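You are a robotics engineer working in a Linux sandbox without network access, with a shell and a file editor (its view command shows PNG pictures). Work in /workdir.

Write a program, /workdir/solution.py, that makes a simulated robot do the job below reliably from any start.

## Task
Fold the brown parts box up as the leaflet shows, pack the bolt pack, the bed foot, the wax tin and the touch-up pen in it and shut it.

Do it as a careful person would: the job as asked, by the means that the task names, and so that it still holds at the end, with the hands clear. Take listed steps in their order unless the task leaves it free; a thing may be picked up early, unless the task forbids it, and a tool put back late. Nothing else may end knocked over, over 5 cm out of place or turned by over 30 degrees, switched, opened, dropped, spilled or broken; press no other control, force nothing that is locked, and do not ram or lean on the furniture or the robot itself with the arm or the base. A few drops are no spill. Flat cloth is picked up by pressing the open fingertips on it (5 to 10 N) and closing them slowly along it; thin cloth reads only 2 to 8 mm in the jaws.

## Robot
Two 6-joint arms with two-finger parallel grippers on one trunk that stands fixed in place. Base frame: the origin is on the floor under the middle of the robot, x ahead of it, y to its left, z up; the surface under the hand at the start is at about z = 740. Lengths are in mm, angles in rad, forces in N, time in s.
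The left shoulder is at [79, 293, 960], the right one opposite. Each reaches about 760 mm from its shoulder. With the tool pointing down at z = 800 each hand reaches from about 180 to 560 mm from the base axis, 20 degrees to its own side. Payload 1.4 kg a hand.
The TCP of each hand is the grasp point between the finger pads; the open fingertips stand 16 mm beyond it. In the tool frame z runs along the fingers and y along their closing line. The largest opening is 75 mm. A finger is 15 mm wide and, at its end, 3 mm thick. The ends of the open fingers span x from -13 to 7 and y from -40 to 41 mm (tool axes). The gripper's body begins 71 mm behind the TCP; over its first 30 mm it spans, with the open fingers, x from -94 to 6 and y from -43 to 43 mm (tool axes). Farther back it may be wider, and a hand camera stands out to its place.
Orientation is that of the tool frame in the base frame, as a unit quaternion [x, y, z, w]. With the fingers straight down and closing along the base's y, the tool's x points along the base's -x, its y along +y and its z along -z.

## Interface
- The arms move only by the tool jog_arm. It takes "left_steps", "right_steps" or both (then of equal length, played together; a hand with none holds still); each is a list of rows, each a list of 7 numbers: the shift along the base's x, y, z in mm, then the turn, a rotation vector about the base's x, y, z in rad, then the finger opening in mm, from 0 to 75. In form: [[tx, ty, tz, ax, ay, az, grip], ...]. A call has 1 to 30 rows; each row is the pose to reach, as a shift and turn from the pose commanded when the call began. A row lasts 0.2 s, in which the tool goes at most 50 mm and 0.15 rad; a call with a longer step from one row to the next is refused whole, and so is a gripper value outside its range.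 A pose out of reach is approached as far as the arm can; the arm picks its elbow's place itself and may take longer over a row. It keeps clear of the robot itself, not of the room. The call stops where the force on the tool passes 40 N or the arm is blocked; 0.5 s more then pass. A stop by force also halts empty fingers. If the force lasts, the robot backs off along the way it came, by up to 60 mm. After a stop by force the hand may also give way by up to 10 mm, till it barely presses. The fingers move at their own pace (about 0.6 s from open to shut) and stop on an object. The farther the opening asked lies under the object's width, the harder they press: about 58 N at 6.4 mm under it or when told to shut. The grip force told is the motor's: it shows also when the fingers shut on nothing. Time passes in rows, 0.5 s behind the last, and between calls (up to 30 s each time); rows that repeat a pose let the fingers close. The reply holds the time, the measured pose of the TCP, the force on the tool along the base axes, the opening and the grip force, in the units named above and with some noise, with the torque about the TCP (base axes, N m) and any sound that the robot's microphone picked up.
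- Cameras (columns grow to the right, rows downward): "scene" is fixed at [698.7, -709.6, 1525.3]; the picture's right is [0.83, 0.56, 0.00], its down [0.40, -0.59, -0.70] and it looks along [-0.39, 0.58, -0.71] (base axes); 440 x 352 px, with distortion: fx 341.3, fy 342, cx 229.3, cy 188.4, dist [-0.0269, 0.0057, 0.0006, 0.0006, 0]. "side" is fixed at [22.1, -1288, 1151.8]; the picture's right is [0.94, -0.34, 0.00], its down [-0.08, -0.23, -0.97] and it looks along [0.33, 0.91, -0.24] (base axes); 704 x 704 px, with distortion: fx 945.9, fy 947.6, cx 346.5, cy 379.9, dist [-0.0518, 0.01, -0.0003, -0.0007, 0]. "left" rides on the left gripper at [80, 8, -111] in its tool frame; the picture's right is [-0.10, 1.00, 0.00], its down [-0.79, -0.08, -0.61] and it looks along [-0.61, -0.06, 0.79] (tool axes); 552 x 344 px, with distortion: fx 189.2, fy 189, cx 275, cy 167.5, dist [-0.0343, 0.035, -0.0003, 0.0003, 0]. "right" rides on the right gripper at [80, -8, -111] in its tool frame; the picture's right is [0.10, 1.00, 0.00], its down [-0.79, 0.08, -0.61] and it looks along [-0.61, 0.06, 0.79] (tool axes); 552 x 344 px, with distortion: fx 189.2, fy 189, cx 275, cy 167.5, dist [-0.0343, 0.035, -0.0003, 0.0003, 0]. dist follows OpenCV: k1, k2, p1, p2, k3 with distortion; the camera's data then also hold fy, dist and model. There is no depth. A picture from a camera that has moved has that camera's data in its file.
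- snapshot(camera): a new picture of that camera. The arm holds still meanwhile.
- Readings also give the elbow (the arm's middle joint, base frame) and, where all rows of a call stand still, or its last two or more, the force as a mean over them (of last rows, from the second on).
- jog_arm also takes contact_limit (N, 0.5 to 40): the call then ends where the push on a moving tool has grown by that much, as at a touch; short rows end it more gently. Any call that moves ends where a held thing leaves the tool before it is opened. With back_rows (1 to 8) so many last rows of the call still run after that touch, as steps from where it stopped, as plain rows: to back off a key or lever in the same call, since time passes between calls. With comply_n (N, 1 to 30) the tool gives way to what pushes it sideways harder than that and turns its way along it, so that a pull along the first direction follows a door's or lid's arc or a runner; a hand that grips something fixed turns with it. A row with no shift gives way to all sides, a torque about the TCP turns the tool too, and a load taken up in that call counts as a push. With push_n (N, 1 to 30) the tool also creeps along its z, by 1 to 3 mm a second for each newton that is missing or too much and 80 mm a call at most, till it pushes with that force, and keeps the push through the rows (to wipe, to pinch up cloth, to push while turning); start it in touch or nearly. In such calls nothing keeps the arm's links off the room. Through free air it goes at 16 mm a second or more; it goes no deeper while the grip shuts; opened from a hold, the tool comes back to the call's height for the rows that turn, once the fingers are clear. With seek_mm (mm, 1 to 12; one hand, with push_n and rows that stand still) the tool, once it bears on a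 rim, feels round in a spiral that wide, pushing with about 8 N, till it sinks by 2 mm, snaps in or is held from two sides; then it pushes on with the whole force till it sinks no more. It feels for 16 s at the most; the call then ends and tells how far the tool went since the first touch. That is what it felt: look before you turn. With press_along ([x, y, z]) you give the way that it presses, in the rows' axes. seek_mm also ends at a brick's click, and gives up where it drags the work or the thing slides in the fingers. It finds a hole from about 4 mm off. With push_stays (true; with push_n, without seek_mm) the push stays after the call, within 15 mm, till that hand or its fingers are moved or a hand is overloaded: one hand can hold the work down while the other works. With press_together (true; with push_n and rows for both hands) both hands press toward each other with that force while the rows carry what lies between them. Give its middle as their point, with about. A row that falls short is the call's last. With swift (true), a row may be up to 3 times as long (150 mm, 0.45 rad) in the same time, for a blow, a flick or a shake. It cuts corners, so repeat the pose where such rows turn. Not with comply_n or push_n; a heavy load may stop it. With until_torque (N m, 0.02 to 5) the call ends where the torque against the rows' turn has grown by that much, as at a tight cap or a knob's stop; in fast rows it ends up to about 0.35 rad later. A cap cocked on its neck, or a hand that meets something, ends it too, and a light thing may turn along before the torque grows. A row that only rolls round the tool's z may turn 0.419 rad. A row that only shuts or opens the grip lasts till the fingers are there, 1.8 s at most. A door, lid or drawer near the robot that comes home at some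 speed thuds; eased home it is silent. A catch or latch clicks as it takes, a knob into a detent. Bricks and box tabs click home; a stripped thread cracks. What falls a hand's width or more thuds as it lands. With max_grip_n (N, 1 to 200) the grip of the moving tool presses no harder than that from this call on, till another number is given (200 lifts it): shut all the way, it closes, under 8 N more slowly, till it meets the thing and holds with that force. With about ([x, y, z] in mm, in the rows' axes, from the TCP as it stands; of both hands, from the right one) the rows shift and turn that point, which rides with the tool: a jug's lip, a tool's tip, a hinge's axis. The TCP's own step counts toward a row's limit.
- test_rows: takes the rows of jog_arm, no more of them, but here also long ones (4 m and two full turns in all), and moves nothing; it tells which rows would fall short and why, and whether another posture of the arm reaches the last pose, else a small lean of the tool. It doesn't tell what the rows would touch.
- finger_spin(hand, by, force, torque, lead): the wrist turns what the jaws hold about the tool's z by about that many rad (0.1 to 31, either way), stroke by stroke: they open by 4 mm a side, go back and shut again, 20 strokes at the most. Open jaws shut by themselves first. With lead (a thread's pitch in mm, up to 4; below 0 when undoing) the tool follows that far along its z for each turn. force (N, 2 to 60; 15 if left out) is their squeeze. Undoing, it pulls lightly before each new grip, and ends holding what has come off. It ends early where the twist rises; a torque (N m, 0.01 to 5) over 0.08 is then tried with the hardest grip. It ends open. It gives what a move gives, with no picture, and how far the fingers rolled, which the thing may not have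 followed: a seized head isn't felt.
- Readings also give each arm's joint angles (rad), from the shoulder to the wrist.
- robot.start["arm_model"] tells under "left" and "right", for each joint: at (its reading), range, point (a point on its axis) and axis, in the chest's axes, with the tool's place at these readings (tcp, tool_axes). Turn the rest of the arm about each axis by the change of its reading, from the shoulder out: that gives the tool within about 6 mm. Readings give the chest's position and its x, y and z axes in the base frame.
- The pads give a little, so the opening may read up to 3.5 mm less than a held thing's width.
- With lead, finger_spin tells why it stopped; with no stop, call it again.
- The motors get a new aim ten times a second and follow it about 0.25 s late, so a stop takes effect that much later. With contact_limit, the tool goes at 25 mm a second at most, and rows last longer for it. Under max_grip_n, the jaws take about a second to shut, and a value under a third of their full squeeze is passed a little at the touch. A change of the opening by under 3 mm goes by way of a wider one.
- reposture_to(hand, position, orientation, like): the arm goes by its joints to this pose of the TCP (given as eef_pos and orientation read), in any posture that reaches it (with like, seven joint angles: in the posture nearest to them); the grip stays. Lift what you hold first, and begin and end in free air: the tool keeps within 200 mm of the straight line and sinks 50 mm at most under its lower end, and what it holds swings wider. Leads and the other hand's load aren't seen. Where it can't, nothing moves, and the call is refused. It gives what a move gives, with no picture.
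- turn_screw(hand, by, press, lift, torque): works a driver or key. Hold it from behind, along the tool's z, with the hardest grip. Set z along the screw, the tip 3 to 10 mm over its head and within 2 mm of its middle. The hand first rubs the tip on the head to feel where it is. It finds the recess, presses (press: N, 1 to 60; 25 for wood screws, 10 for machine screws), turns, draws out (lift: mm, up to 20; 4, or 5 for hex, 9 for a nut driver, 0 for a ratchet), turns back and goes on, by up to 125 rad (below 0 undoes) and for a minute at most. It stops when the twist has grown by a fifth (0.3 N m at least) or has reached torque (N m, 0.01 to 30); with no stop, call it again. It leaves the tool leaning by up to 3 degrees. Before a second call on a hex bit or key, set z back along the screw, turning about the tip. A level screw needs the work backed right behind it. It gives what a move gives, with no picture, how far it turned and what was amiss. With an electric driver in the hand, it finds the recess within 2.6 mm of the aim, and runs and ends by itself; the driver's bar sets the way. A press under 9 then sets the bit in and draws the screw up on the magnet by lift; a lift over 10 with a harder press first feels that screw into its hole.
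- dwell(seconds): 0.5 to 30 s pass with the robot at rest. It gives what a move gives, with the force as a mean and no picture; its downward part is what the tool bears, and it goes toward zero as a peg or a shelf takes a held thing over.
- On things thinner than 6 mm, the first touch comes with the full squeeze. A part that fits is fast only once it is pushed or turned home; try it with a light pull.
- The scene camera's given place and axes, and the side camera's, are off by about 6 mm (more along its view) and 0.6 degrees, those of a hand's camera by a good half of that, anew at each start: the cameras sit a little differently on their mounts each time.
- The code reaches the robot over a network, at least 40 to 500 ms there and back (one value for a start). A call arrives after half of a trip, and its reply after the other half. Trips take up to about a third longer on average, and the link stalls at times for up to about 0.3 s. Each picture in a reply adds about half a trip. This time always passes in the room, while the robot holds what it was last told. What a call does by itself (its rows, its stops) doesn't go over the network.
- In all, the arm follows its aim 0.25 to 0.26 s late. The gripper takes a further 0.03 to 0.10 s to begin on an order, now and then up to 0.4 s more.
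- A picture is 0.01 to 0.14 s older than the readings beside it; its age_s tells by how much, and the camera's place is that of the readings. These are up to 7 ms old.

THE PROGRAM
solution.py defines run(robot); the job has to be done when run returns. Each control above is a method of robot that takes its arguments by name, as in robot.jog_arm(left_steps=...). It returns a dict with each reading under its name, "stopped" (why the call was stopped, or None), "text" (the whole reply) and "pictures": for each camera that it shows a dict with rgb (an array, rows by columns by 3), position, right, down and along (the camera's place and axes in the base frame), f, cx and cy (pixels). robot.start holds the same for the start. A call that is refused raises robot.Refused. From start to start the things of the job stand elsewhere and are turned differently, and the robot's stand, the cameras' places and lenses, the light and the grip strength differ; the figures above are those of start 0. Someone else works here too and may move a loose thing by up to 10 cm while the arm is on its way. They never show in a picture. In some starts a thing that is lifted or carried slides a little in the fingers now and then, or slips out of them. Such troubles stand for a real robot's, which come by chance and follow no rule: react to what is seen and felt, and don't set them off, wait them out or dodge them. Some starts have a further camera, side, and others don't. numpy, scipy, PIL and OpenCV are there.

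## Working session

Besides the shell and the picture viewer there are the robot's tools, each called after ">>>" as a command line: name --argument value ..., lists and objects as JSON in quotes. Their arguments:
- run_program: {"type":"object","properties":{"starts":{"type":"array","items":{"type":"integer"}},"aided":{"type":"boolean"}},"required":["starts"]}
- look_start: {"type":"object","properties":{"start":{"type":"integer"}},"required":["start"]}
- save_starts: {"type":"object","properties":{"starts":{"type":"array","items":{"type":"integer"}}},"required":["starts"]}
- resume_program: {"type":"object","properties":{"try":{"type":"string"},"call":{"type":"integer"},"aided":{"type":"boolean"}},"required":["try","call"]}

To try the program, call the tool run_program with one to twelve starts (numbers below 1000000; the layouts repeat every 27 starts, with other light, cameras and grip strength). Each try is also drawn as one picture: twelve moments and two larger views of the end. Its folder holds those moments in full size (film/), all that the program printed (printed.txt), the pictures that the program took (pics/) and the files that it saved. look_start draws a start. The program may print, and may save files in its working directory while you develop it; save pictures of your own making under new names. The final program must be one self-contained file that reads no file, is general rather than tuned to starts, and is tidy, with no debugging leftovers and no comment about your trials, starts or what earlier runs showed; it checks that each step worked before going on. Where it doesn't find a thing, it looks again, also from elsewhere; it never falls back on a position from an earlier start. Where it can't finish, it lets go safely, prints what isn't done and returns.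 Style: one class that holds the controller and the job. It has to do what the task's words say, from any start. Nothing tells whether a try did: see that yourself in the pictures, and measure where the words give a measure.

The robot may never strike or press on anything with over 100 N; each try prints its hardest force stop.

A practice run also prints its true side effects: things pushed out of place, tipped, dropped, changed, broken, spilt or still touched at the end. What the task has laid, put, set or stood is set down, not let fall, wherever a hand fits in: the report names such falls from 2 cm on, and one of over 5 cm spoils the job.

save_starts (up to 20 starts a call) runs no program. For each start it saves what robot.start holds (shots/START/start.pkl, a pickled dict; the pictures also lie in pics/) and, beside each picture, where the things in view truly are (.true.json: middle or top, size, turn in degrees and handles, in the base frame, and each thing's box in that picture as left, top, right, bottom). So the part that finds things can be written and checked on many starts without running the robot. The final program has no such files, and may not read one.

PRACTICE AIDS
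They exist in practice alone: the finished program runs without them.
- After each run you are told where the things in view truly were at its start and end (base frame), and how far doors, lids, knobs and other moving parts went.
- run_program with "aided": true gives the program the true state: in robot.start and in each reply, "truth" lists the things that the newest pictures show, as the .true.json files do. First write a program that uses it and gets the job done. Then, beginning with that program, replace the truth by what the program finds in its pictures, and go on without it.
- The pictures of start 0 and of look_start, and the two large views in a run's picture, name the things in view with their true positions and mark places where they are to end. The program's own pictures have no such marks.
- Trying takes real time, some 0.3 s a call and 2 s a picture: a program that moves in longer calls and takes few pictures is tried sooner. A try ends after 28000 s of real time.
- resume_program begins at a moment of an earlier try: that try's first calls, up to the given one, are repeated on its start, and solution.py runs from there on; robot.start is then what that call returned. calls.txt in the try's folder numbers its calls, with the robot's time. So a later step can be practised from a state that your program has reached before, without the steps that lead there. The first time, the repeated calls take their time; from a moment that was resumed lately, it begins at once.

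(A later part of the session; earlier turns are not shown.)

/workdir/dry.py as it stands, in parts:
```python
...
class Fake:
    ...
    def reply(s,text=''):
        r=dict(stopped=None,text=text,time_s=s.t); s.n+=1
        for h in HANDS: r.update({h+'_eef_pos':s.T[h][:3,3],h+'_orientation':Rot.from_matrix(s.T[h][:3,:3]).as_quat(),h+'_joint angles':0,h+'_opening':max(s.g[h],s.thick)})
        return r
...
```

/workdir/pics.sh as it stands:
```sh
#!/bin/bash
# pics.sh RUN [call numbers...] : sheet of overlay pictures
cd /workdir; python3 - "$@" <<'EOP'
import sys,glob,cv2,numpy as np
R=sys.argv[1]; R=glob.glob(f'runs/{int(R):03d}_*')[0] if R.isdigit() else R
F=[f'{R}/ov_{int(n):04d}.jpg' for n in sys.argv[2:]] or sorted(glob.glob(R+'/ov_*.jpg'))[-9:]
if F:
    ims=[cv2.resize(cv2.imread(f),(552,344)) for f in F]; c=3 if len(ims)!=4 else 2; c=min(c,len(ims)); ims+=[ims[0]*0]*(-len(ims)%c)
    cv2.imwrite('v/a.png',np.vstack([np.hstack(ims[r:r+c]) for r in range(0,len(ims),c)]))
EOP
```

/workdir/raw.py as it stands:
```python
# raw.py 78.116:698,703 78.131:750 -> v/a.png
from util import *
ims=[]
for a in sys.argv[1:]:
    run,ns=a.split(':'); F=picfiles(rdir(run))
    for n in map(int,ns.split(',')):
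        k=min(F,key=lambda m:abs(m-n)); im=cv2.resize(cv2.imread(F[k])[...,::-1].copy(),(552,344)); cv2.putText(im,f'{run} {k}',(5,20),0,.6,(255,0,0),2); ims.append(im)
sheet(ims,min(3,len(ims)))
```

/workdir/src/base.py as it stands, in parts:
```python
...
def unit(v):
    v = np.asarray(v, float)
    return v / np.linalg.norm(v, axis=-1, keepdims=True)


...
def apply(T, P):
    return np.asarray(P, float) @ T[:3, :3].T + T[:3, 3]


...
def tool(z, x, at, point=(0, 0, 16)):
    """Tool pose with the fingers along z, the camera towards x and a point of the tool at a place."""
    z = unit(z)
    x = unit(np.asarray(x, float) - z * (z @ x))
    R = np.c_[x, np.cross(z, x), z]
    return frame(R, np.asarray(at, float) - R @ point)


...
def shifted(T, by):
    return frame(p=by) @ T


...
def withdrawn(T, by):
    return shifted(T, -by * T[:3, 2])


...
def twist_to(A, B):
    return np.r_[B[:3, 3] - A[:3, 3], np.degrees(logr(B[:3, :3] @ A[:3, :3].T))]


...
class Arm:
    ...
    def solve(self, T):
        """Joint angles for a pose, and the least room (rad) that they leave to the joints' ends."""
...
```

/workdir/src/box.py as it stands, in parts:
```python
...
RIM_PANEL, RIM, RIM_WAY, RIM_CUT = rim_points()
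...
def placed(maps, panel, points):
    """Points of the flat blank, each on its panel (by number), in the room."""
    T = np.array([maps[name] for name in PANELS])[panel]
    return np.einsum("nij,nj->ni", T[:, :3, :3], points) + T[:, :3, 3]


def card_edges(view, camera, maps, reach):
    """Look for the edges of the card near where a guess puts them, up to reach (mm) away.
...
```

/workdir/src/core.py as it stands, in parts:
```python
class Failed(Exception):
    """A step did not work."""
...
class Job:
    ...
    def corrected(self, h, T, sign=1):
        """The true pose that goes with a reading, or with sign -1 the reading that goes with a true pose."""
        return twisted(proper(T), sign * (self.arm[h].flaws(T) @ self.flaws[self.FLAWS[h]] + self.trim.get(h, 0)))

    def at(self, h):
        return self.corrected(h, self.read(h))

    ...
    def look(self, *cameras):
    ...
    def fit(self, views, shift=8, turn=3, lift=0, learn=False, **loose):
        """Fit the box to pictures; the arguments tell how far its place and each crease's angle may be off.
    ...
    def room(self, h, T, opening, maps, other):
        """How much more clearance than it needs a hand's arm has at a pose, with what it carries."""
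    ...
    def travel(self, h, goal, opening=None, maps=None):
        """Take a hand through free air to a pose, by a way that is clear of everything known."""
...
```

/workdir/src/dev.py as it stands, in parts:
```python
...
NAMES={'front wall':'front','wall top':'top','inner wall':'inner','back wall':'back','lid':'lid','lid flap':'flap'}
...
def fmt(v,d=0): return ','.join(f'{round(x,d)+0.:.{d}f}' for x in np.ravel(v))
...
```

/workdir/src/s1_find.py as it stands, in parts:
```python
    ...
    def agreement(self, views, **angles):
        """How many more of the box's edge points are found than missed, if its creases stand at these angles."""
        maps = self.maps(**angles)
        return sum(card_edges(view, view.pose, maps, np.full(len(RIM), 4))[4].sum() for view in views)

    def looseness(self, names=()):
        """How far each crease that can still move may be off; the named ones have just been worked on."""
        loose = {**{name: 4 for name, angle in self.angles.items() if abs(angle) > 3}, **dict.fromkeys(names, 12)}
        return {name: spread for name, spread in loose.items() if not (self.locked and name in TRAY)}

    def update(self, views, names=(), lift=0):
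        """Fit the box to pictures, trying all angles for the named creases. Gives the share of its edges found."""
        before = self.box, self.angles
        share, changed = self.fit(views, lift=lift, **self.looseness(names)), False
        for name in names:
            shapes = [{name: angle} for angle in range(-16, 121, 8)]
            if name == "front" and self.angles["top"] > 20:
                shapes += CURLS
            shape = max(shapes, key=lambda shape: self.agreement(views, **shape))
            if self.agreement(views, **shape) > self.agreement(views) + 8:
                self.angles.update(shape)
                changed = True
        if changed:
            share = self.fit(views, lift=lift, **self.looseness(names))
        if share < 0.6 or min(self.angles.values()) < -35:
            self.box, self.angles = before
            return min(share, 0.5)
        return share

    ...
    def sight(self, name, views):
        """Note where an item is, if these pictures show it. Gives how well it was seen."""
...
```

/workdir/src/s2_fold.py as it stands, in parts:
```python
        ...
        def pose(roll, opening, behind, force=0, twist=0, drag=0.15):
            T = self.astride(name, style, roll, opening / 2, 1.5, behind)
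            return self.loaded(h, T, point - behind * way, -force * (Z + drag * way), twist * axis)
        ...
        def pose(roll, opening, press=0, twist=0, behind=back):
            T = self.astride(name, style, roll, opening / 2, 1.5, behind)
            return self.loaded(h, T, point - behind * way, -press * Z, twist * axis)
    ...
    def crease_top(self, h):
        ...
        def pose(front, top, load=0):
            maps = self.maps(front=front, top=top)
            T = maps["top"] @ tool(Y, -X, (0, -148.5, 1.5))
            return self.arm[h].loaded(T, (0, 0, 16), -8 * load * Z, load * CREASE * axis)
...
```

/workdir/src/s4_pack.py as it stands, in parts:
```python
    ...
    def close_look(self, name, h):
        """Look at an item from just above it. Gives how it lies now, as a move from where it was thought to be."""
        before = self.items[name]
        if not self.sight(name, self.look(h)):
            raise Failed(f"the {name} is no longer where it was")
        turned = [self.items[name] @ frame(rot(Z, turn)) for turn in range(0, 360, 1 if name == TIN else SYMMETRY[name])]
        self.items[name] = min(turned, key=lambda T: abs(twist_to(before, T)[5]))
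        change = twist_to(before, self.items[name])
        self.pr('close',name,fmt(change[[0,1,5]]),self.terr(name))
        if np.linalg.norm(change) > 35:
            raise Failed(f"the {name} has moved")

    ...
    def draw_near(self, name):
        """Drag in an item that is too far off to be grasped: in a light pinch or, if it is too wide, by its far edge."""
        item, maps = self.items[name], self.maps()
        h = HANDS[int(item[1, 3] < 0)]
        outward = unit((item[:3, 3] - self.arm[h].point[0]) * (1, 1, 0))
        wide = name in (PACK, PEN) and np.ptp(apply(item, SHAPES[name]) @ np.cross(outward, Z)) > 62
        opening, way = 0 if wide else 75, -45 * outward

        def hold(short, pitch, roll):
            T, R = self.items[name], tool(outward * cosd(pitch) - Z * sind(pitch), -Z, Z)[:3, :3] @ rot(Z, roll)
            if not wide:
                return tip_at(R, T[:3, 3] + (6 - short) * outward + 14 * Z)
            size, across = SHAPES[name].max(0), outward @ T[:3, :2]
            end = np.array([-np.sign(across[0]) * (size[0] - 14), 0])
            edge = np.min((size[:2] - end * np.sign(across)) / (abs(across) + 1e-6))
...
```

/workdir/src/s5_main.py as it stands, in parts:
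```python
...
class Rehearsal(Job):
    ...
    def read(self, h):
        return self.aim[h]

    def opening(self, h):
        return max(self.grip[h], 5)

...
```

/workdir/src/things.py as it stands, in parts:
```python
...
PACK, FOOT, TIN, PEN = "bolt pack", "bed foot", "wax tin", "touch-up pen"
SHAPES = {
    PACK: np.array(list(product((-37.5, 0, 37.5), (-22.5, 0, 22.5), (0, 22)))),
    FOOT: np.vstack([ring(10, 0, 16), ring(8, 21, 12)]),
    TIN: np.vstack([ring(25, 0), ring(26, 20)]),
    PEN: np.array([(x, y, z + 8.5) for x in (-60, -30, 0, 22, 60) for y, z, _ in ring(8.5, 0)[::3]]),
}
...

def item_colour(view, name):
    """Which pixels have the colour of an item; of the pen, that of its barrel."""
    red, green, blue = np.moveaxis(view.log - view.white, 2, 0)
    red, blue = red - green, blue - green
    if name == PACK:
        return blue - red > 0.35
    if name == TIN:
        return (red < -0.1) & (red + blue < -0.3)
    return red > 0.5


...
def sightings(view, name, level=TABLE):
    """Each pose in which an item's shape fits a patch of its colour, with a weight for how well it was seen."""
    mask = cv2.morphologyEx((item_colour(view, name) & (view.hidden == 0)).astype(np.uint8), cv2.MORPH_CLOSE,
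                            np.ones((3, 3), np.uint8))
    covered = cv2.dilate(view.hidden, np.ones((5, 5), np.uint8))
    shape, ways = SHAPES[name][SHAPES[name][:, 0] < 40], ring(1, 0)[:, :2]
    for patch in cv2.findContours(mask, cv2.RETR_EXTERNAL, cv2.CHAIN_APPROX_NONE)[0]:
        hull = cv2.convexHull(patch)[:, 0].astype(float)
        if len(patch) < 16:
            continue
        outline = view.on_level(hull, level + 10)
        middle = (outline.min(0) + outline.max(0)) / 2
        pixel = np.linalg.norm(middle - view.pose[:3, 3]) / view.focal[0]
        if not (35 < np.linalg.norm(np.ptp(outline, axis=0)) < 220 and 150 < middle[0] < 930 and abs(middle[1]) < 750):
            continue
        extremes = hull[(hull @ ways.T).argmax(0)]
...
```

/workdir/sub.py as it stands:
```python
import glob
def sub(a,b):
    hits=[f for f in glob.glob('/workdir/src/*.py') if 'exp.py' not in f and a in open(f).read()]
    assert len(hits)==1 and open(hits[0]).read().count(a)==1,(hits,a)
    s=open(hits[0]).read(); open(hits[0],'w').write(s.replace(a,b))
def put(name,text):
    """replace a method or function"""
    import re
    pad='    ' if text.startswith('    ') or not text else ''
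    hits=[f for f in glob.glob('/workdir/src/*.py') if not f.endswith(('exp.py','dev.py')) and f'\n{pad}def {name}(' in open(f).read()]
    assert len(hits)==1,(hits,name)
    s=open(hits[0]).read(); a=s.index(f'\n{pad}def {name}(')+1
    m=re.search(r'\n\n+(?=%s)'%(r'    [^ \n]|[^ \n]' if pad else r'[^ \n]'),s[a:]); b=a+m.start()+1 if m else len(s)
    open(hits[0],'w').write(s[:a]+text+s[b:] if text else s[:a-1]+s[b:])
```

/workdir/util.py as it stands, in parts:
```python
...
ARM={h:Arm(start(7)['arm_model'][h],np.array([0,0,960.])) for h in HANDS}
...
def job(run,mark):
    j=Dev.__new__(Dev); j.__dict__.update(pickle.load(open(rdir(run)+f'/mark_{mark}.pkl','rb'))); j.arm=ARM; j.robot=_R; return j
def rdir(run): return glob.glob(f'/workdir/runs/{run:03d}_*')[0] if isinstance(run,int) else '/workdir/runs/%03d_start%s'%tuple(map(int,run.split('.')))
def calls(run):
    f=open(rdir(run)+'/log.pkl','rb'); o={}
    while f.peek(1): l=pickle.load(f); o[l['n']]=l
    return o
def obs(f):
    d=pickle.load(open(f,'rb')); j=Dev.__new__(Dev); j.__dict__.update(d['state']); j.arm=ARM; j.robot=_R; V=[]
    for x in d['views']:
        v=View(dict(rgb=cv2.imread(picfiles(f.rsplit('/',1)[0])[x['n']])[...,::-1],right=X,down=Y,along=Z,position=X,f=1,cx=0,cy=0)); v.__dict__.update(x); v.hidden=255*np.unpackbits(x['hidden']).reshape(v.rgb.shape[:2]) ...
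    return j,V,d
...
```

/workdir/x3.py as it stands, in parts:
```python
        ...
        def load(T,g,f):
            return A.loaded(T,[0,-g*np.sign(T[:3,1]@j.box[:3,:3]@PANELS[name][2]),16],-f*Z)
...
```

```bash
cd /workdir && python3 - <<'E'
from sub import *
sub('''def item_colour(view, name):
    """Which pixels have the colour of an item; of the pen, that of its barrel."""
''','''def item_masks(view, name):
    """The pixels that have the colour of an item; of the pen, that of its barrel. The pack may mirror the room."""
''')
sub('''        return blue - red > 0.35
    if name == TIN:
        return (red < -0.1) & (red + blue < -0.3)
    return red > 0.5
''','''        near_blue = cv2.dilate(np.uint8(blue - red > 0.45), np.ones((81, 81), np.uint8)) > 0
        return [blue - red > 0.35, near_blue & (np.maximum(blue / 2, 0) - red > 0.14)]
    return [(red < -0.1) & (red + blue < -0.3) if name == TIN else red > 0.5]


def patches(view, name):
    for mask in item_masks(view, name):
        mask = cv2.morphologyEx(np.uint8(mask & (view.hidden == 0)), cv2.MORPH_CLOSE, np.ones((3, 3), np.uint8))
        yield from cv2.findContours(mask, cv2.RETR_EXTERNAL, cv2.CHAIN_APPROX_NONE)[0]
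''')
sub('''    mask = cv2.morphologyEx((item_colour(view, name) & (view.hidden == 0)).astype(np.uint8), cv2.MORPH_CLOSE,
                            np.ones((3, 3), np.uint8))
''','')
sub('''    for patch in cv2.findContours(mask, cv2.RETR_EXTERNAL, cv2.CHAIN_APPROX_NONE)[0]:
        hull = cv2.convexHull(patch)[:, 0].astype(float)''','''    for patch in patches(view, name):
        hull = cv2.convexHull(patch)[:, 0].astype(float)''')
sub('''        before = self.items[name]
        if not self.sight(name, self.look(h)):
            raise Failed(f"the {name} is no longer where it was")
''','''        before, here = self.items[name], self.corrected(h, self.aim[h])
        if not self.sight(name, self.look(h)):
            self.travel(h, shifted(withdrawn(here, 45), 45 * Z))
            if not self.sight(name, self.look(h, *self.fixed) if self.attempt > 2 else self.look(h)):
                raise Failed(f"the {name} is no longer where it was")
            self.travel(h, here)
''')
sub('"""Look at an item from just above it. Gives how it lies now, as a move from where it was thought to be."""','"""Look at an item from just above it or, if that does not show it, from a little higher up."""')
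E
grep -n item_colour src/*.py; python3 t42.py | grep -v "wax\|pen\|foot"; grep -B3 -A4 "^draw " runs/084_start145/log.txt | cut -c1-160; for r in 082_start10 081_start10 080_start10 080_start1; do echo "## $r"; grep -v "^con\|^stance\|obs" runs/$r/log.txt | cut -c1-150 | head -24; done; python3 raw.py 84.145:702,713 82.10:36,42
```

```text
  far bolt pack 78.115 776 27,-6,0
  far bolt pack 78.123 835 -8,9,-1
  far bolt pack 80.11 40 -7,6,0
  far bolt pack 80.7 40 -17,6,-1
  far bolt pack 84.140 40 11,1,0
  far bolt pack 84.140 708 11,2,0
  far bolt pack 84.142 702 -20,9,0
  far bolt pack 84.148 40 14,3,-1
  far bolt pack 84.148 743 11,3,0
bolt pack 40 [7.86 3.93 0.58] [0.31 0.77 0.79 0.79 0.81 0.81]
== packing the bed foot #0 M687 t=1304 real=1653 cpu=89
695 obs 0.87 box 408,-16,4 mv 2,1,0 err 6,-3,0,-1 top=88(80) inner=92(100)
item bed foot 762,-465 err 0,-5,4 z751
draw bed foot (0, 33, 0) 0
close bed foot 0,-3,-6 err 1,-2,-2 z751
  !! 711 ['stopped in row 5 (right hand): the held thing left the tool; the commanded pose is now the measured one']
713 drawn r tip 288,-465,13 g 0.0/0 | dB 6,-3,0,-1 back=39 be+=85 flap=91 w+=88 w-=86
item bed foot 803,-474 err -20,4,4 z751
## 082_start10
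item bed foot 761,-470 err 2,0,-8 z751
draw bed foot (15, 23, 45) 0
close bed foot 3,-6,3 err -1,6,-5 z751
42 drawn r tip 309,-265,5 g 0.0/42 | dB 5,0,0,0 
item bed foot 758,-469 err 2,-1,-4 z751
draw bed foot (15, 25, 45) 0
close bed foot 5,-4,0 err -2,2,-4 z751
54 drawn r tip 319,-264,28 g 0.0/44 | dB 5,0,0,0 
item bed foot 736,-458 err 2,0,3 z751
carry bed foot right pitch 35 1,-7,15 480,-490
close bed foot 5,-3,9 err -2,3,12 z751
71 grasp r tip 307,-245,14 g 48.8/58 | dB 5,0,0,0 
done bed foot 480,-493 err 6,1,1 z751
## 081_start10
close bed foot 5,-2,6 err -2,0,-2 z751
39 edge 20 48 2 at 4 z 22 22 hand moved -13 item 0,0,0 0,0
close bed foot 3,-4,15 err -6,4,13 z751
  !! 42 ['stopped in row 16 (right hand): the force on the tool passed its limit at 40 N (the readings are from after the stop); the command']
GAVE UP Failed('a hand met something')
## 080_start10
anchor left -7,0,-7,-3,0,0 -> -1,1,0,0,0,0 0.8 False
anchor right -7,0,-9,-2,0,0 -> -1,1,0,0,0,0 0.8 False
item bed foot 760,-470 err 3,0,-8 z751
carry bed foot right pitch 35 -2,5,15 480,-490
close bed foot 6,-5,6 err -2,6,-2 z751
46 grasp r tip 334,-253,33 g 0.0/45 | dB 5,0,0,0 
bed foot the fingers missed the bed foot
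item bed foot 799,-492 err 4,2,-3 z751
bed foot the bed foot is out of reach
## 080_start1
anchor left -9,1,-7,-3,0,0 -> -1,0,0,0,0,0 1.2 False
anchor right -7,0,-8,-3,0,0 -> -1,0,0,0,0,0 1.2 False
item bed foot 742,-214 err 0,-7,6 z751
carry bed foot right pitch 40 0,-2,14 480,-280
close bed foot 6,-3,-6 err -5,-4,0 z751
46 grasp r tip 98,-282,10 g 48.7/51 | dB 2,-2,-1,0 
done bed foot 478,-282 err 5,2,-4 z751
```

View /workdir/v/a.png

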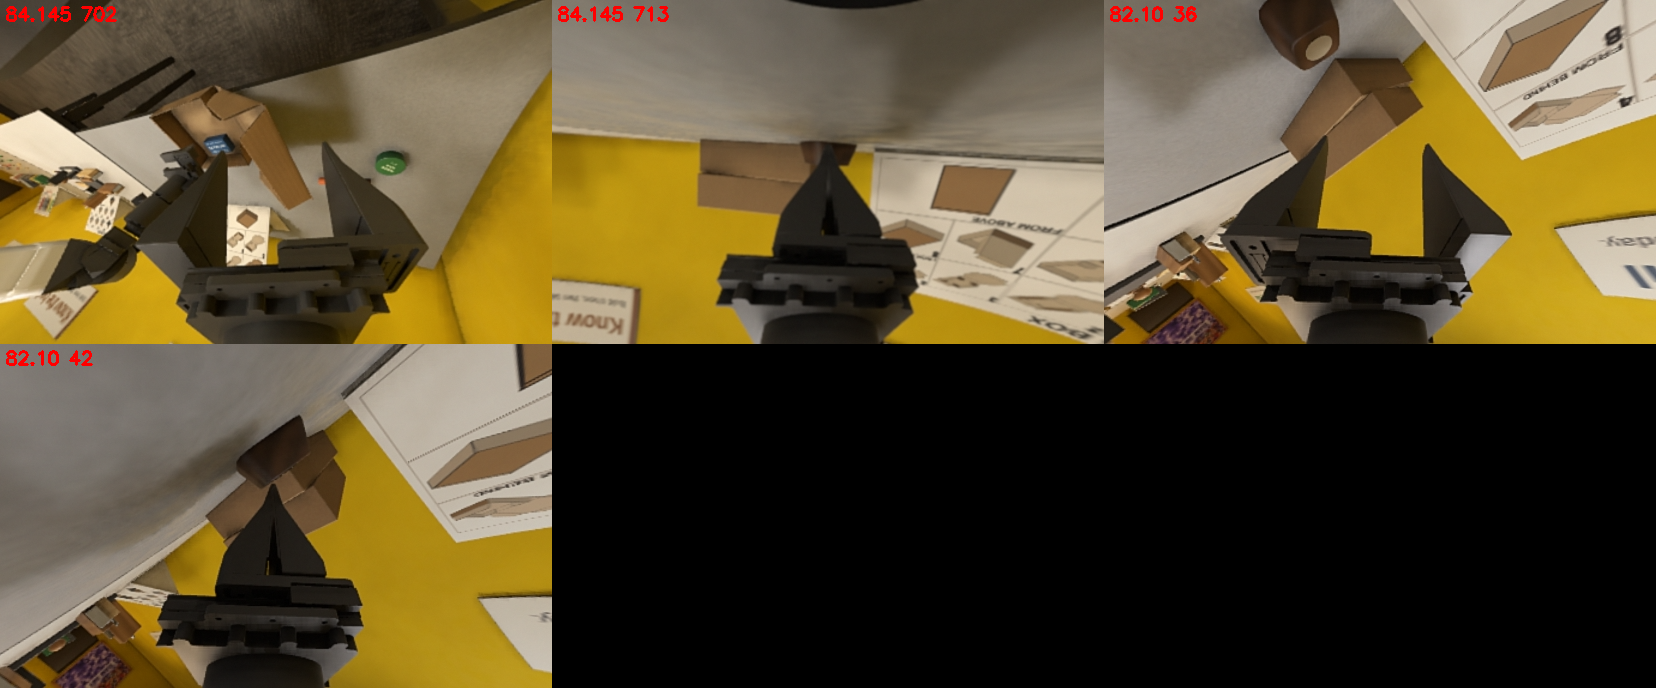

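```bash
cd /workdir && cat > t43.py <<'E'
from util import *
run,a,b,name=sys.argv[1],int(sys.argv[2]),int(sys.argv[3]),sys.argv[4]; h=sys.argv[5]
C=calls(run); d=rdir(run); m=max(k for k in (int(f.split('_')[-1][:-4]) for f in glob.glob(d+'/mark_*')) if k<a)
j=job(run,m); j.trim={}; c=None
for n in range(a-8,b+1):
    for t in C[n]['r'].get('truth') or []:
        if t['name']==name: c=np.array(t['centre']); y=t['yaw']
    if C[n]['name']=='snapshot' or n<a: continue
    j.reply=C[n]['r']; T=j.at(h); out=unit((c-ARM[h].point[0])*(1,1,0)); tip=apply(T,(0,0,16))-c
    print(n,C[n]['name'],len(C[n]['kw'].get(h+'_steps',[])),C[n]['kw'].get('max_grip_n'),'tip out,lat,z',fmt([tip@out,tip@np.cross(Z,out),tip[2]+c[2]-740]),'pitch',fmt(np.degrees(np.arcsin(-T[2,2]))),'g',j.opening(h),j.reply[h+'_grip_force'],c,y,'reach',round(ARM[h].solve(j.read(h))[1],2))
E
python3 t43.py 84.145 704 712 "bed foot" right;  python3 t43.py 84.158 777 785 "wax tin" left; sed -n '/def skimming/,/^$/p;/def tip_at/,/^$/p' src/*.py
```

```text
704 jog_arm 19 200 tip out,lat,z -36,5,110 pitch 33 g 74.4 0.0 [ 763. -470.  751.] -43.0 reach 0.38
706 jog_arm 19 200 tip out,lat,z 2,3,30 pitch 34 g 74.4 0.0 [ 763. -470.  751.] -43.0 reach 0.04
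707 jog_arm 2 200 tip out,lat,z 8,2,39 pitch 32 g 74.4 0.1 [ 763. -470.  751.] -43.0 reach 0.03
708 jog_arm 2 200 tip out,lat,z 6,3,35 pitch 33 g 74.4 0.1 [ 763. -470.  751.] -43.0 reach 0.03
709 jog_arm 11 200 tip out,lat,z 5,2,13 pitch 33 g 74.4 0.1 [ 763. -470.  751.] -43.0 reach 0.03
710 jog_arm 4 5 tip out,lat,z -3,1,23 pitch 31 g 43.2 8.2 [ 776. -472.  751.] -27.0 reach 0.03
711 jog_arm 11 5 tip out,lat,z -19,-1,20 pitch 32 g 32.6 0.1 [ 778. -471.  751.] -32.0 reach 0.14
712 jog_arm 10 5 tip out,lat,z -56,-2,13 pitch 32 g 0.0 0.0 [ 783. -470.  751.] -37.0 reach 0.45
777 jog_arm 20 200 tip out,lat,z -3,-3,40 pitch 33 g 75.0 0.0 [778. 403. 750.] -121.0 reach 0.01
778 jog_arm 1 200 tip out,lat,z -3,-3,40 pitch 33 g 75.0 0.0 [778. 403. 750.] -121.0 reach 0.01
779 jog_arm 1 200 tip out,lat,z -3,-3,40 pitch 33 g 75.0 0.1 [778. 403. 750.] -121.0 reach 0.01
780 jog_arm 1 200 tip out,lat,z -3,-3,39 pitch 33 g 75.0 0.0 [778. 403. 750.] -121.0 reach 0.01
781 jog_arm 15 200 tip out,lat,z -4,-3,18 pitch 33 g 75.0 0.0 [778. 403. 750.] -121.0 reach 0.01
782 jog_arm 1 200 tip out,lat,z -4,-3,18 pitch 33 g 75.0 0.0 [778. 403. 750.] -121.0 reach 0.01
783 jog_arm 1 200 tip out,lat,z -4,-3,18 pitch 33 g 75.0 0.1 [778. 403. 750.] -121.0 reach 0.01
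784 jog_arm 4 5 tip out,lat,z -4,1,18 pitch 33 g 50.9 4.5 [779. 399. 750.] -121.0 reach 0.01
785 jog_arm 5 5 tip out,lat,z -5,2,19 pitch 33 g 50.9 4.5 [763. 397. 751.] -121.0 reach 0.18
def tip_at(R, place):
    return frame(R, place - 16 * R[:, 2])

def skimming(T):
    """The pose to vet in place of one at the very end of a hand's reach, where it needs less room than elsewhere."""
    return shifted(T, (11 * Z - 9 * T[:3, 2] * (1, 1, 0)) * (T[2, 2] > -0.7))
```

```bash
cd /workdir && python3 - <<'E'
from sub import *
sub('''        wide = name in (PACK, PEN) and np.ptp(apply(item, SHAPES[name]) @ np.cross(outward, Z)) > 62
''','''        wide = np.ptp(apply(item, SHAPES[name]) @ np.cross(outward, Z)) > (57 if name == FOOT else 62)
''')
E
awk '/== turning the back ears in #0/{f=1} f' runs/084_start144/log.txt | grep -v "^con\|^stance" | cut -c1-170 | head -n 14; ls runs/084_start144/obs_03[2-6]*; ./pics.sh runs/084_start144 364 365 366 367 378 379 380 381
```

```text
== turning the back ears in #0 M308 t=532 real=728 cpu=44
322 obs 0.88 box 399,-21,3 mv 0,0,0 err -3,1,0,0
ear back ear+ (1, -10, -17.59243581255887, 148.90047276171506)
338 obs 0.89 box 400,-22,3 mv 1,-1,0 err -5,3,1,0
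ear back ear- (-1, -20, 5.203897581912406, 150.0)
354 obs 0.90 box 400,-23,3 mv 0,-1,0 err -5,3,1,0 be+=85(85) be-=4(89)
== turning the back ears in #1 M350 t=633 real=868 cpu=48
363 obs 0.86 box 400,-23,3 mv 0,0,0 err -5,3,1,0 be-=3(89)
367 obs 0.86 box 400,-23,3 mv 0,0,0 err -5,3,0,0 be-=3(89)
ear back ear- (-1, -10, 8.097075414588378, 150.0)
turning the back ears in: the fingers missed the back ear-
381 obs 0.89 box 400,-22,3 mv 1,1,0 err -5,3,1,0 be+=84(85) be-=2(89)
== turning the back ears in #2 M377 t=660 real=911 cpu=51
390 obs 0.90 box 401,-22,3 mv 0,0,0 err -6,3,0,0 be-=2(89)
runs/084_start144/obs_0322.pkl
runs/084_start144/obs_0338.pkl
runs/084_start144/obs_0354.pkl
runs/084_start144/obs_0363.pkl
runs/084_start144/obs_0367.pkl
```

View /workdir/v/a.png

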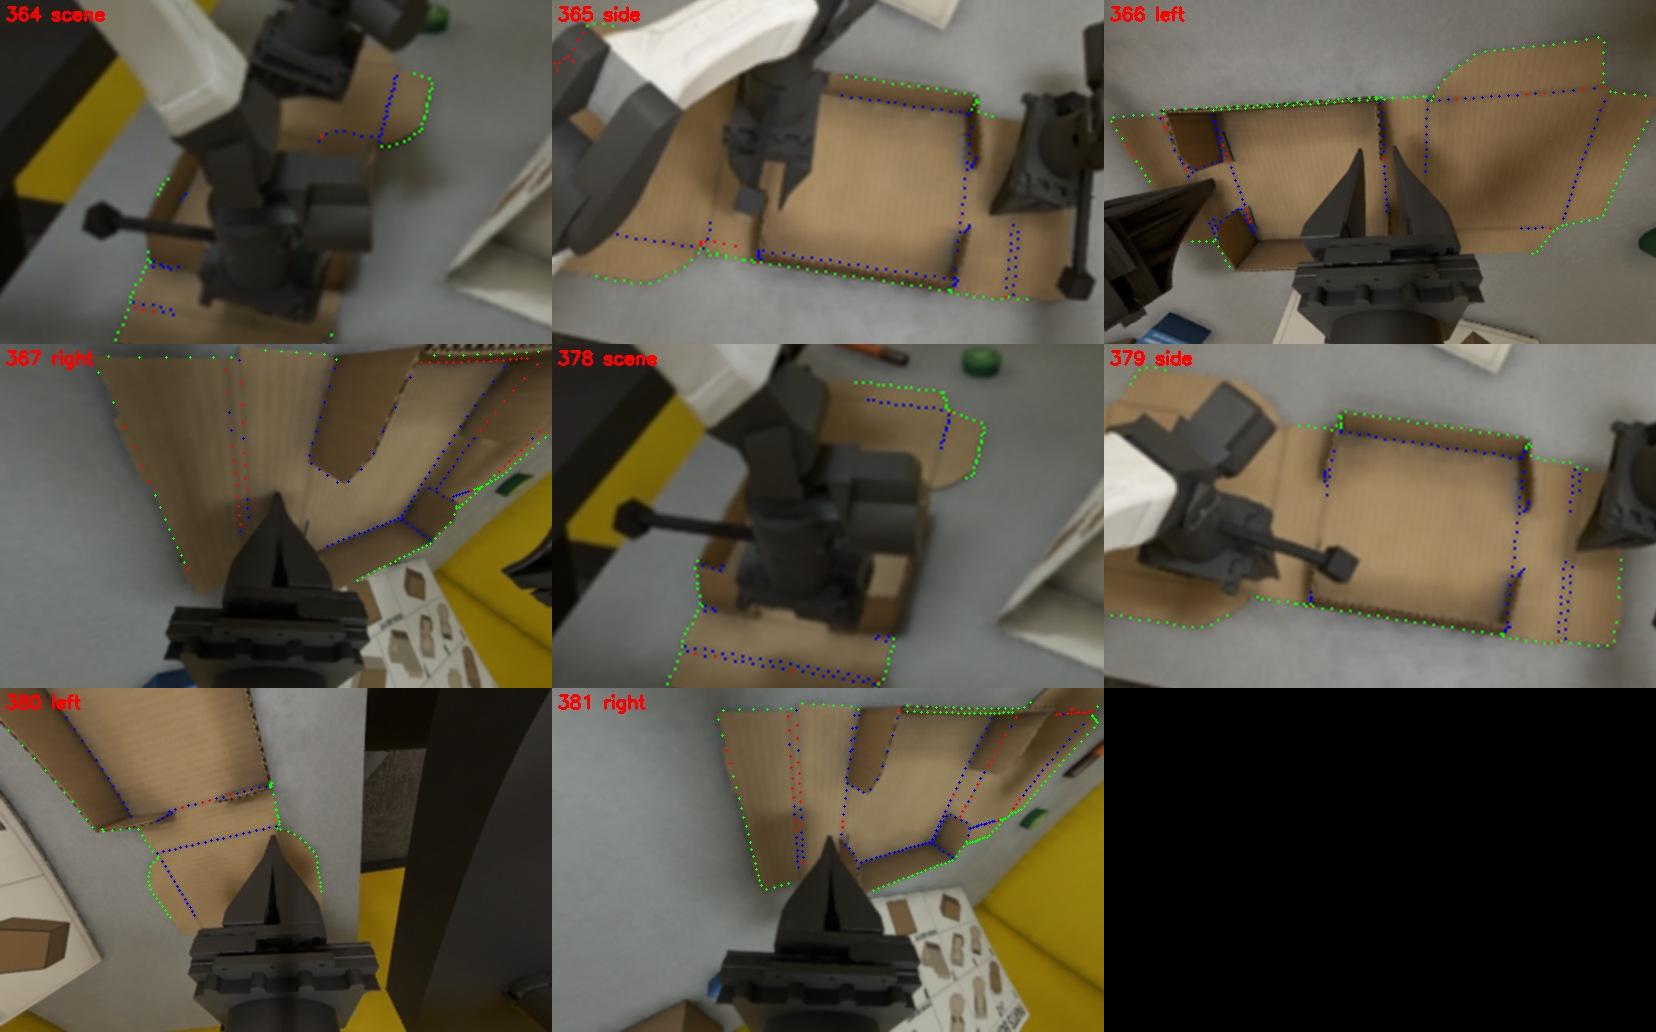

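```bash
cd /workdir && cat > t44.py <<'E'
import os; os.environ['OMP_NUM_THREADS']=os.environ['OPENBLAS_NUM_THREADS']='1'
from util import *
from multiprocessing import Pool
def scores(j,V,**a):
    maps=j.maps(**a); o=np.zeros(3)
    for v in V:
        i,flat,found,n,w=card_edges(v,v.pose,maps,np.full(len(RIM),4))
        if not len(i): continue
        P=placed(maps,RIM_PANEL[i],flat)-v.pose[:3,3]; d=np.linalg.norm(P,axis=1); U=P/d[:,None]
        D=np.linalg.norm(U[:,None]-U,axis=2)*d[:,None]
        crowd=np.maximum(1-D/9,0).sum(1)
        o+=[w.sum(),(w/crowd).sum(),(np.where(w>0,w,2*w)/crowd).sum()]
    return o
def one(f):
    d=pickle.load(open(f,'rb'))
    if not d['names'] or d['lift']: return []
    j,V,d=obs(f); j.__dict__.setdefault('locked',False); T=d['tang']; out=[]
    if np.linalg.norm(twist_to(j.box,d['tbox']))>25: return []
    j.angles.update(T); j.fit(V,**j.looseness())
    for k in d['names']:
        if k in T and k not in('top','inner','front'):
            s0=scores(j,V); A=[a for a in range(-16,121,8) if abs(a-T[k])>20]; S=np.array([scores(j,V,**{k:a}) for a in A])
            out.append((f[5:],k,T[k],s0-S.max(0),np.array(A)[S.argmax(0)]))
    return out
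if __name__=='__main__':
    F=sorted(f for s in (135,140,143,144,146,161,158) for f in glob.glob(f'runs/084_start{s}/obs_*.pkl'))
    R=sum(Pool(2).map(one,F,4),[]); pickle.dump(R,open('v/t44.pkl','wb'))
    M=np.array([r[3] for r in R]); print(len(R),np.percentile(M,[0,2,5,10,25,50],axis=0).T)
    for r in R:
        if r[3].min()<-3: print(*r)
E
time python3 t44.py; awk '/== creasing/{f=1} f' runs/084_start143/log.txt | grep -v "^con\|^stance" | cut -c1-170 | head -n 24
```

```text
148 [[ -9.5   -8.5   -1.32   4.    16.5   38.5 ]
 [ -9.23  -1.58   1.     2.72   9.38  25.51]
 [-11.46  -1.21   2.95   5.52  14.2   36.97]]
084_start135/obs_0321.pkl back ear- 88.7 [-7.5   4.35  6.51] [ 0 64 64]
084_start135/obs_0559.pkl wing- 82.0 [-0.5  -3.31  1.39] [120 120 120]
084_start140/obs_0385.pkl back ear- 89.5 [-6.    6.32 10.61] [ 0 64  0]
084_start143/obs_0320.pkl front ear+ 81.2 [ -9.5   -9.23 -11.46] [104 104 104]
084_start144/obs_0354.pkl back ear- 89.3 [-9.    4.32  7.07] [0 8 8]
084_start144/obs_0435.pkl back ear- 89.2 [-8.5   2.02  3.81] [0 8 8]
084_start144/obs_0489.pkl back ear- 89.2 [-8.5   4.03  6.46] [ 0 64  0]
== creasing the front wall's top #0 M414 t=719 real=969 cpu=49
433 obs 0.89 box 403,-8,-0 mv -2,2,0 err 2,3,1,0 front=22(22) top=30(25) inner=31(34)
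== locking the inner wall #0 M429 t=743 real=999 cpu=53
  !! 461 ['stopped in row 1 (right hand): the held thing left the tool; the commanded pose is now the measured one']
464 rock up r tip -1,-94,17 g 15.4/2 | dB 3,2,1,0 be+=80 be-=90 front=90 fe+=90 fe-=90 inner=114 s+=88 s-=88 top=57
467 rock 26 r tip -1,-97,13 g 8.9/22 | dB 3,1,0,0 inner=120 top=60
469 rock 18 r tip -1,-97,13 g 8.9/22 | dB 3,1,0,0 
471 rock 12 r tip -1,-97,13 g 8.9/23 | dB 3,1,0,0 
473 rock 8 r tip -1,-97,13 g 8.9/23 | dB 3,1,0,0 
481 obs 0.84 box 405,-12,-0 mv 2,-4,0 err 2,2,1,0 front=49(52) top=85(34) inner=17(71) fe+=78(86)
== locking the inner wall #1 M477 t=807 real=1077 cpu=57
489 obs 0.86 box 404,-13,-0 mv -1,-1,0 err 3,2,1,0 front=50(52) top=75(34) inner=30(71) fe+=77(86)
locking the inner wall: the inner wall did not go down
529 obs 0.84 box 405,-12,-0 mv 1,1,0 err 2,1,0,0 front=49(52) top=77(34) inner=26(71) fe+=76(86)
== locking the inner wall #2 M525 t=871 real=1140 cpu=64
535 obs 0.87 box 404,-12,-0 mv -1,0,0 err 3,2,0,0 front=49(52) top=74(34) inner=32(71) fe+=77(86)
569 rock up r tip -1,-92,18 g 14.9/1 | dB 3,2,0,0 inner=118 top=52
572 rock 26 r tip 0,-94,14 g 8.6/29 | dB 3,2,0,0 inner=120 top=59
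574 rock 18 r tip 0,-94,14 g 8.8/17 | dB 3,2,0,0 
576 rock 12 r tip 0,-94,13 g 8.9/12 | dB 3,2,0,0 
578 rock 8 r tip 0,-94,13 g 9.0/11 | dB 3,2,0,0 top=61
586 obs 0.85 box 404,-13,-0 mv 1,0,0 err 2,2,0,0 front=51(52) top=53(34) inner=56(72) fe-=90(84)
== locking the inner wall #3 M582 t=944 real=1224 cpu=71
592 obs 0.87 box 403,-12,-0 mv -1,0,0 err 3,2,0,0 front=49(52) top=57(34) inner=49(72) fe-=90(84)
real	0m57.647s
user	1m51.897s
sys	0m1.297s
```

```bash
cd /workdir && python3 - <<'E'
from sub import *
sub('''        maps = self.maps(**angles)
        return sum(card_edges(view, view.pose, maps, np.full(len(RIM), 4))[4].sum() for view in views)
''','''        maps, total = self.maps(**angles), 0
        for view in views:
            index, flat, _, _, weight = card_edges(view, view.pose, maps, np.full(len(RIM), 4))
            rays = placed(maps, RIM_PANEL[index], flat) - view.pose[:3, 3]
            apart = np.linalg.norm(np.cross(rays[:, None], unit(rays)), axis=2)
            total += np.sum(weight / np.maximum(1 - apart / 9, 0).sum(1))  # points in line with the eye count as one
        return total
''')
sub("self.agreement(views) + 8:","self.agreement(views) + 6:")
E
cat > t45.py <<'E'
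from util import *
import re
for d in sorted(glob.glob('runs/078_*')+glob.glob('runs/08[34]_*')+sum([glob.glob(f'runs/{int(a):03d}_*') for a in sys.argv[1:]],[])):
    run=f'{int(d[5:8])}.{d.split("start")[1]}'; L=open(d+'/log.txt').read()
    for m in re.finditer(r"== creasing.* M(\d+)",L):
        m0=int(m[1]); C=calls(run); j=job(run,m0); h=j.front_hand; o=''
        con=re.search(r'con . (\S+) (\S+)',L[m.end():]); j.trim={}
        def ang(n):
            T={NAMES[t['name'][16:]]:t for t in C[n]['r'].get('truth') or [] if t['name'][16:] in NAMES}; return T
        try: n=next(n for n in C if n>m0 and C[n]['name']=='jog_arm' and C[n]['kw'][h+'_steps'][-1][6]==0 and n>m0+6)
        except StopIteration: continue
        for k in (n-1,n,n+1):
            T=ang(k); j.reply=C[k]['r']; tip=apply(j.at(h),(0,0,16))
            if 'top' in T and 'inner' in T:
                o+=f" | short {(np.array(T['top']['pivot'])-tip)@j.at(h)[:3,2]:.1f} g{j.opening(h)} "+','.join(f"{T[x]['now']:.0f}" for x in ('front','top','inner') if x in T)
        ob=re.search(r'front=.*inner=\S+',L[m.end():]); ro=re.search(r'rock up.*',L[m.end():])
        print(run,con[2],o,'=>',ob and ob[0],ro and re.findall(r'top=\d+',ro[0]),len(re.findall(r'rock \d',L[m.end():])))
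E
python3 t45.py
```

```text
78.109 1,4,1  | short 1.6 g30.5 28,3,8 | short 1.9 g2.5 26,9,11 | short 3.5 g2.7 15,106,11 => front=21(21) top=52(56) inner=16(7) ['top=69'] 3
78.112 0,1,1  | short 2.0 g29.8 28,1,8 | short 2.3 g2.4 27,10,8 | short 2.4 g2.3 20,104,9 => front=21(22) top=45(55) inner=23(6) ['top=70'] 3
78.115 1,2,-1  | short 2.0 g29.7 27,1,9 | short 1.9 g2.4 27,9,9 | short 5.5 g2.1 18,104,10 => front=20(20) top=27(55) inner=42(6) ['top=70'] 3
78.116 0,2,2  | short 0.6 g29.5 26,1,8 | short 1.5 g2.3 24,6,14 | short 4.4 g2.3 12,98,22 => front=17(17) top=49(51) inner=13(10) ['top=70'] 3
78.118 1,4,0  | short 2.3 g30.3 29,1,9 | short 1.2 g2.0 27,8,11 | short 5.9 g2.0 14,108,10 => front=18(19) top=32(57) inner=38(6) ['top=70'] 3
78.120 1,2,-2  | short 7.6 g30.2 28,1,8 | short 6.7 g2.4 27,8,11 | short 7.9 g2.4 12,108,10 => front=16(16) top=58(57) inner=7(6) ['top=70'] 3
78.123 1,0,1  | short 2.6 g30.0 30,3,8 | short 2.6 g2.3 32,9,5 | short -1.2 g2.9 34,84,17 => front=31(31) top=46(43) inner=3(6) ['top=69'] 3
78.127 0,0,2  | short -0.7 g30.5 28,1,9 | short 0.1 g2.2 31,10,6 | short -0.5 g2.4 35,82,16 => front=26(25) top=38(42) inner=10(6) ['top=70'] 3
78.131 1,-3,1  | short 2.3 g30.1 27,1,8 | short 1.3 g2.3 27,10,8 | short 2.4 g2.8 34,82,17 => front=25(24) top=47(43) inner=2(6) ['top=70'] 3
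84.135 1,-2,-1  | short 4.0 g29.7 28,1,9 | short 4.0 g2.3 29,9,8 | short 4.7 g2.3 37,84,14 => front=25(26) top=42(44) inner=9(6) ['top=70'] 3
84.137 0,0,1  | short 2.4 g29.6 26,1,7 | short 2.6 g2.5 27,10,7 | short 0.1 g2.5 30,94,10 => front=24(24) top=47(49) inner=8(5) ['top=70'] 3
84.139 3,2,0  | short 3.2 g29.5 26,1,10 | short 3.5 g2.6 25,10,11 | short 2.1 g2.6 18,105,10 => front=21(21) top=53(55) inner=14(7) ['top=70'] 3
84.140 2,2,1  | short 1.4 g29.8 25,1,8 | short 1.6 g2.6 25,9,10 | short 4.7 g2.3 18,106,10 => front=20(19) top=44(56) inner=22(6) ['top=70'] 3
84.142 1,-1,-1  | short 4.6 g29.6 28,1,8 | short 4.5 g2.5 28,7,10 | short 5.6 g2.5 17,106,10 => front=23(23) top=40(55) inner=26(6) ['top=70'] 3
84.143 2,2,3  | short 2.0 g29.6 26,1,7 | short 2.4 g2.2 27,6,11 | short -1.2 g2.2 14,54,64 => front=22(22) top=30(25) inner=31(34) ['top=57'] 24
84.145 -1,2,0  | short 3.4 g29.7 23,1,12 | short 3.6 g2.6 21,7,18 | short 6.5 g2.6 15,100,18 => front=16(16) top=52(52) inner=15(12) ['top=78'] 3
84.146 3,1,0  | short 2.0 g29.8 29,1,9 | short 1.0 g2.5 28,7,10 | short 1.3 g2.3 18,106,10 => front=25(27) top=54(56) inner=14(6) ['top=70'] 3
84.148 4,4,-1  | short 1.5 g29.9 27,1,8 | short 1.4 g2.7 23,13,9 | short 1.2 g2.2 30,94,9 => front=22(20) top=26(50) inner=33(5) ['top=79'] 0
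84.158 1,-1,0  | short 4.7 g29.7 27,1,10 | short 4.3 g2.2 28,6,11 | short 4.9 g2.2 17,105,11 => front=24(23) top=62(55) inner=4(7) ['top=70'] 3
84.161 1,2,0  | short 1.9 g30.5 28,1,9 | short 2.6 g2.2 32,7,7 | short 4.3 g2.5 36,80,19 => front=30(28) top=35(41) inner=4(7) ['top=74'] 4
84.161 1,-1,1  | short 1.9 g30.0 28,41,7 | short 2.2 g2.5 27,43,2 | short 4.7 g2.5 32,91,11 => front=27(26) top=40(47) inner=11(6) ['top=74'] 4
```

```bash
cd /workdir && python3 - <<'E'
from sub import *
sub("tool(Y, -X, (0, -148.5, 1.5))","tool(Y, -X, (0, -146 - 1.5 * min(self.attempt, 2), 1.5))")
E
awk '/== raising the back/{f=1} f' runs/084_start148/log.txt | cut -c1-170 | head -n 44; python3 raw.py 84.148:870,871,872,873,883,884,885,886,887
```

```text
== raising the back wall #0 M694 t=1456 real=1693 cpu=74
stance left 12 z 0.2,-0.9,-0.3 cam -0.8,-0.3,0.5
con r 0.92 -2,1,1
727 obs 0.90 box 392,-23,4 mv -1,14,2 err 8,0,-1,0 top=88(81) back=38(37) lid=7(6)
== packing the bolt pack #0 M723 t=1524 real=1767 cpu=75
731 obs 0.89 box 392,-22,4 mv 0,1,0 err 8,-1,-1,0 top=88(81)
item bolt pack 516,-454 err 7,3,4 z751
close bolt pack -4,1,-4 err 11,2,0 z751
packed bolt pack 51,4,3 err 7,-3,0 z754
== packing the bed foot #0 M763 t=1614 real=1869 cpu=101
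771 obs 0.87 box 390,-20,5 mv -1,1,1 err 9,-2,-1,-1 top=88(81)
item bed foot 393,-446 err 8,0,-6 z751
close bed foot -4,-4,3 err 12,3,-3 z751
packed bed foot -50,-32,3 err 14,-1,-2 z754
== packing the wax tin #0 M795 t=1660 real=1913 cpu=103
803 obs 0.84 box 390,-21,5 mv 0,-1,0 err 9,-1,-1,-1 top=88(81)
item wax tin 361,437 err 7,2,5 z750
close wax tin -1,2,0 err 7,-1,6 z750
packed wax tin -46,35,3 err 6,3,-8 z753
== packing the touch-up pen #0 M830 t=1718 real=1959 cpu=105
838 obs 0.85 box 391,-20,4 mv 1,1,-1 err 8,-2,-1,0 top=88(81)
item touch-up pen 482,438 err 3,1,-1 z749
close touch-up pen -1,1,1 err 4,-1,-0 z749
packed touch-up pen 5,-1,2 err 6,4,-2 z752
878 obs 0.87 box 392,-21,4 mv 1,0,0 err 7,-2,-1,0 top=88(81) back=46(38)
== shutting the lid #0 M870 t=1776 real=2009 cpu=107
stance left 15 z 0.1,-0.9,-0.5 cam -1.0,-0.2,0.1
con r 0.32 2,-2,1
887 obs 0.63 box 393,-58,9 mv 1,-37,5 err 10,-20,-1,1 top=88(81) w+=94(88)
shutting the lid: the box is no longer where it was
891 obs 0.85 box 394,-74,10 mv 1,-17,1 err 9,-4,-1,0 top=88(81) back=32 lid=0(4) flap=92(85)
== shutting the lid #1 M882 t=1803 real=2040 cpu=110
stance left 7 z 0.0,-0.9,-0.5 cam -1.0,-0.1,0.0
con r 0.88 -5,16,0
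899 obs 0.91 box 396,-88,12 mv 2,-14,2 err 10,-3,-1,0 top=88(81)
shutting the lid: the box is no longer where it was
903 obs 0.89 box 396,-90,11 mv 0,-2,0 err 10,-1,-1,0 top=88(81) back=28(24) lid=1(4)
== shutting the lid #2 M894 t=1817 real=2058 cpu=113
stance left 7 z 0.0,-0.9,-0.5 cam -1.0,-0.1,0.0
con r 0.89 0,2,-1
921 half r tip -43,-89,24 g 8.9/51 | dB 10,0,-1,-1 back=90 flap=85 lid=32 top=81 w+=87 w-=90
931 obs 0.80 box 399,-90,10 mv 3,0,-1 err 8,-1,-1,0 top=88(81) inner=92(98) lid=75(76) w-=82(90)
939 down r tip 1,-80,60 g 0.1/40 | dB 8,-1,-1,0 be+=90 flap=127 inner=97 lid=79
945 pressed r tip -6,-157,104 g 0.1/39 | dB 8,-9,-1,1 flap=89 lid=92
```

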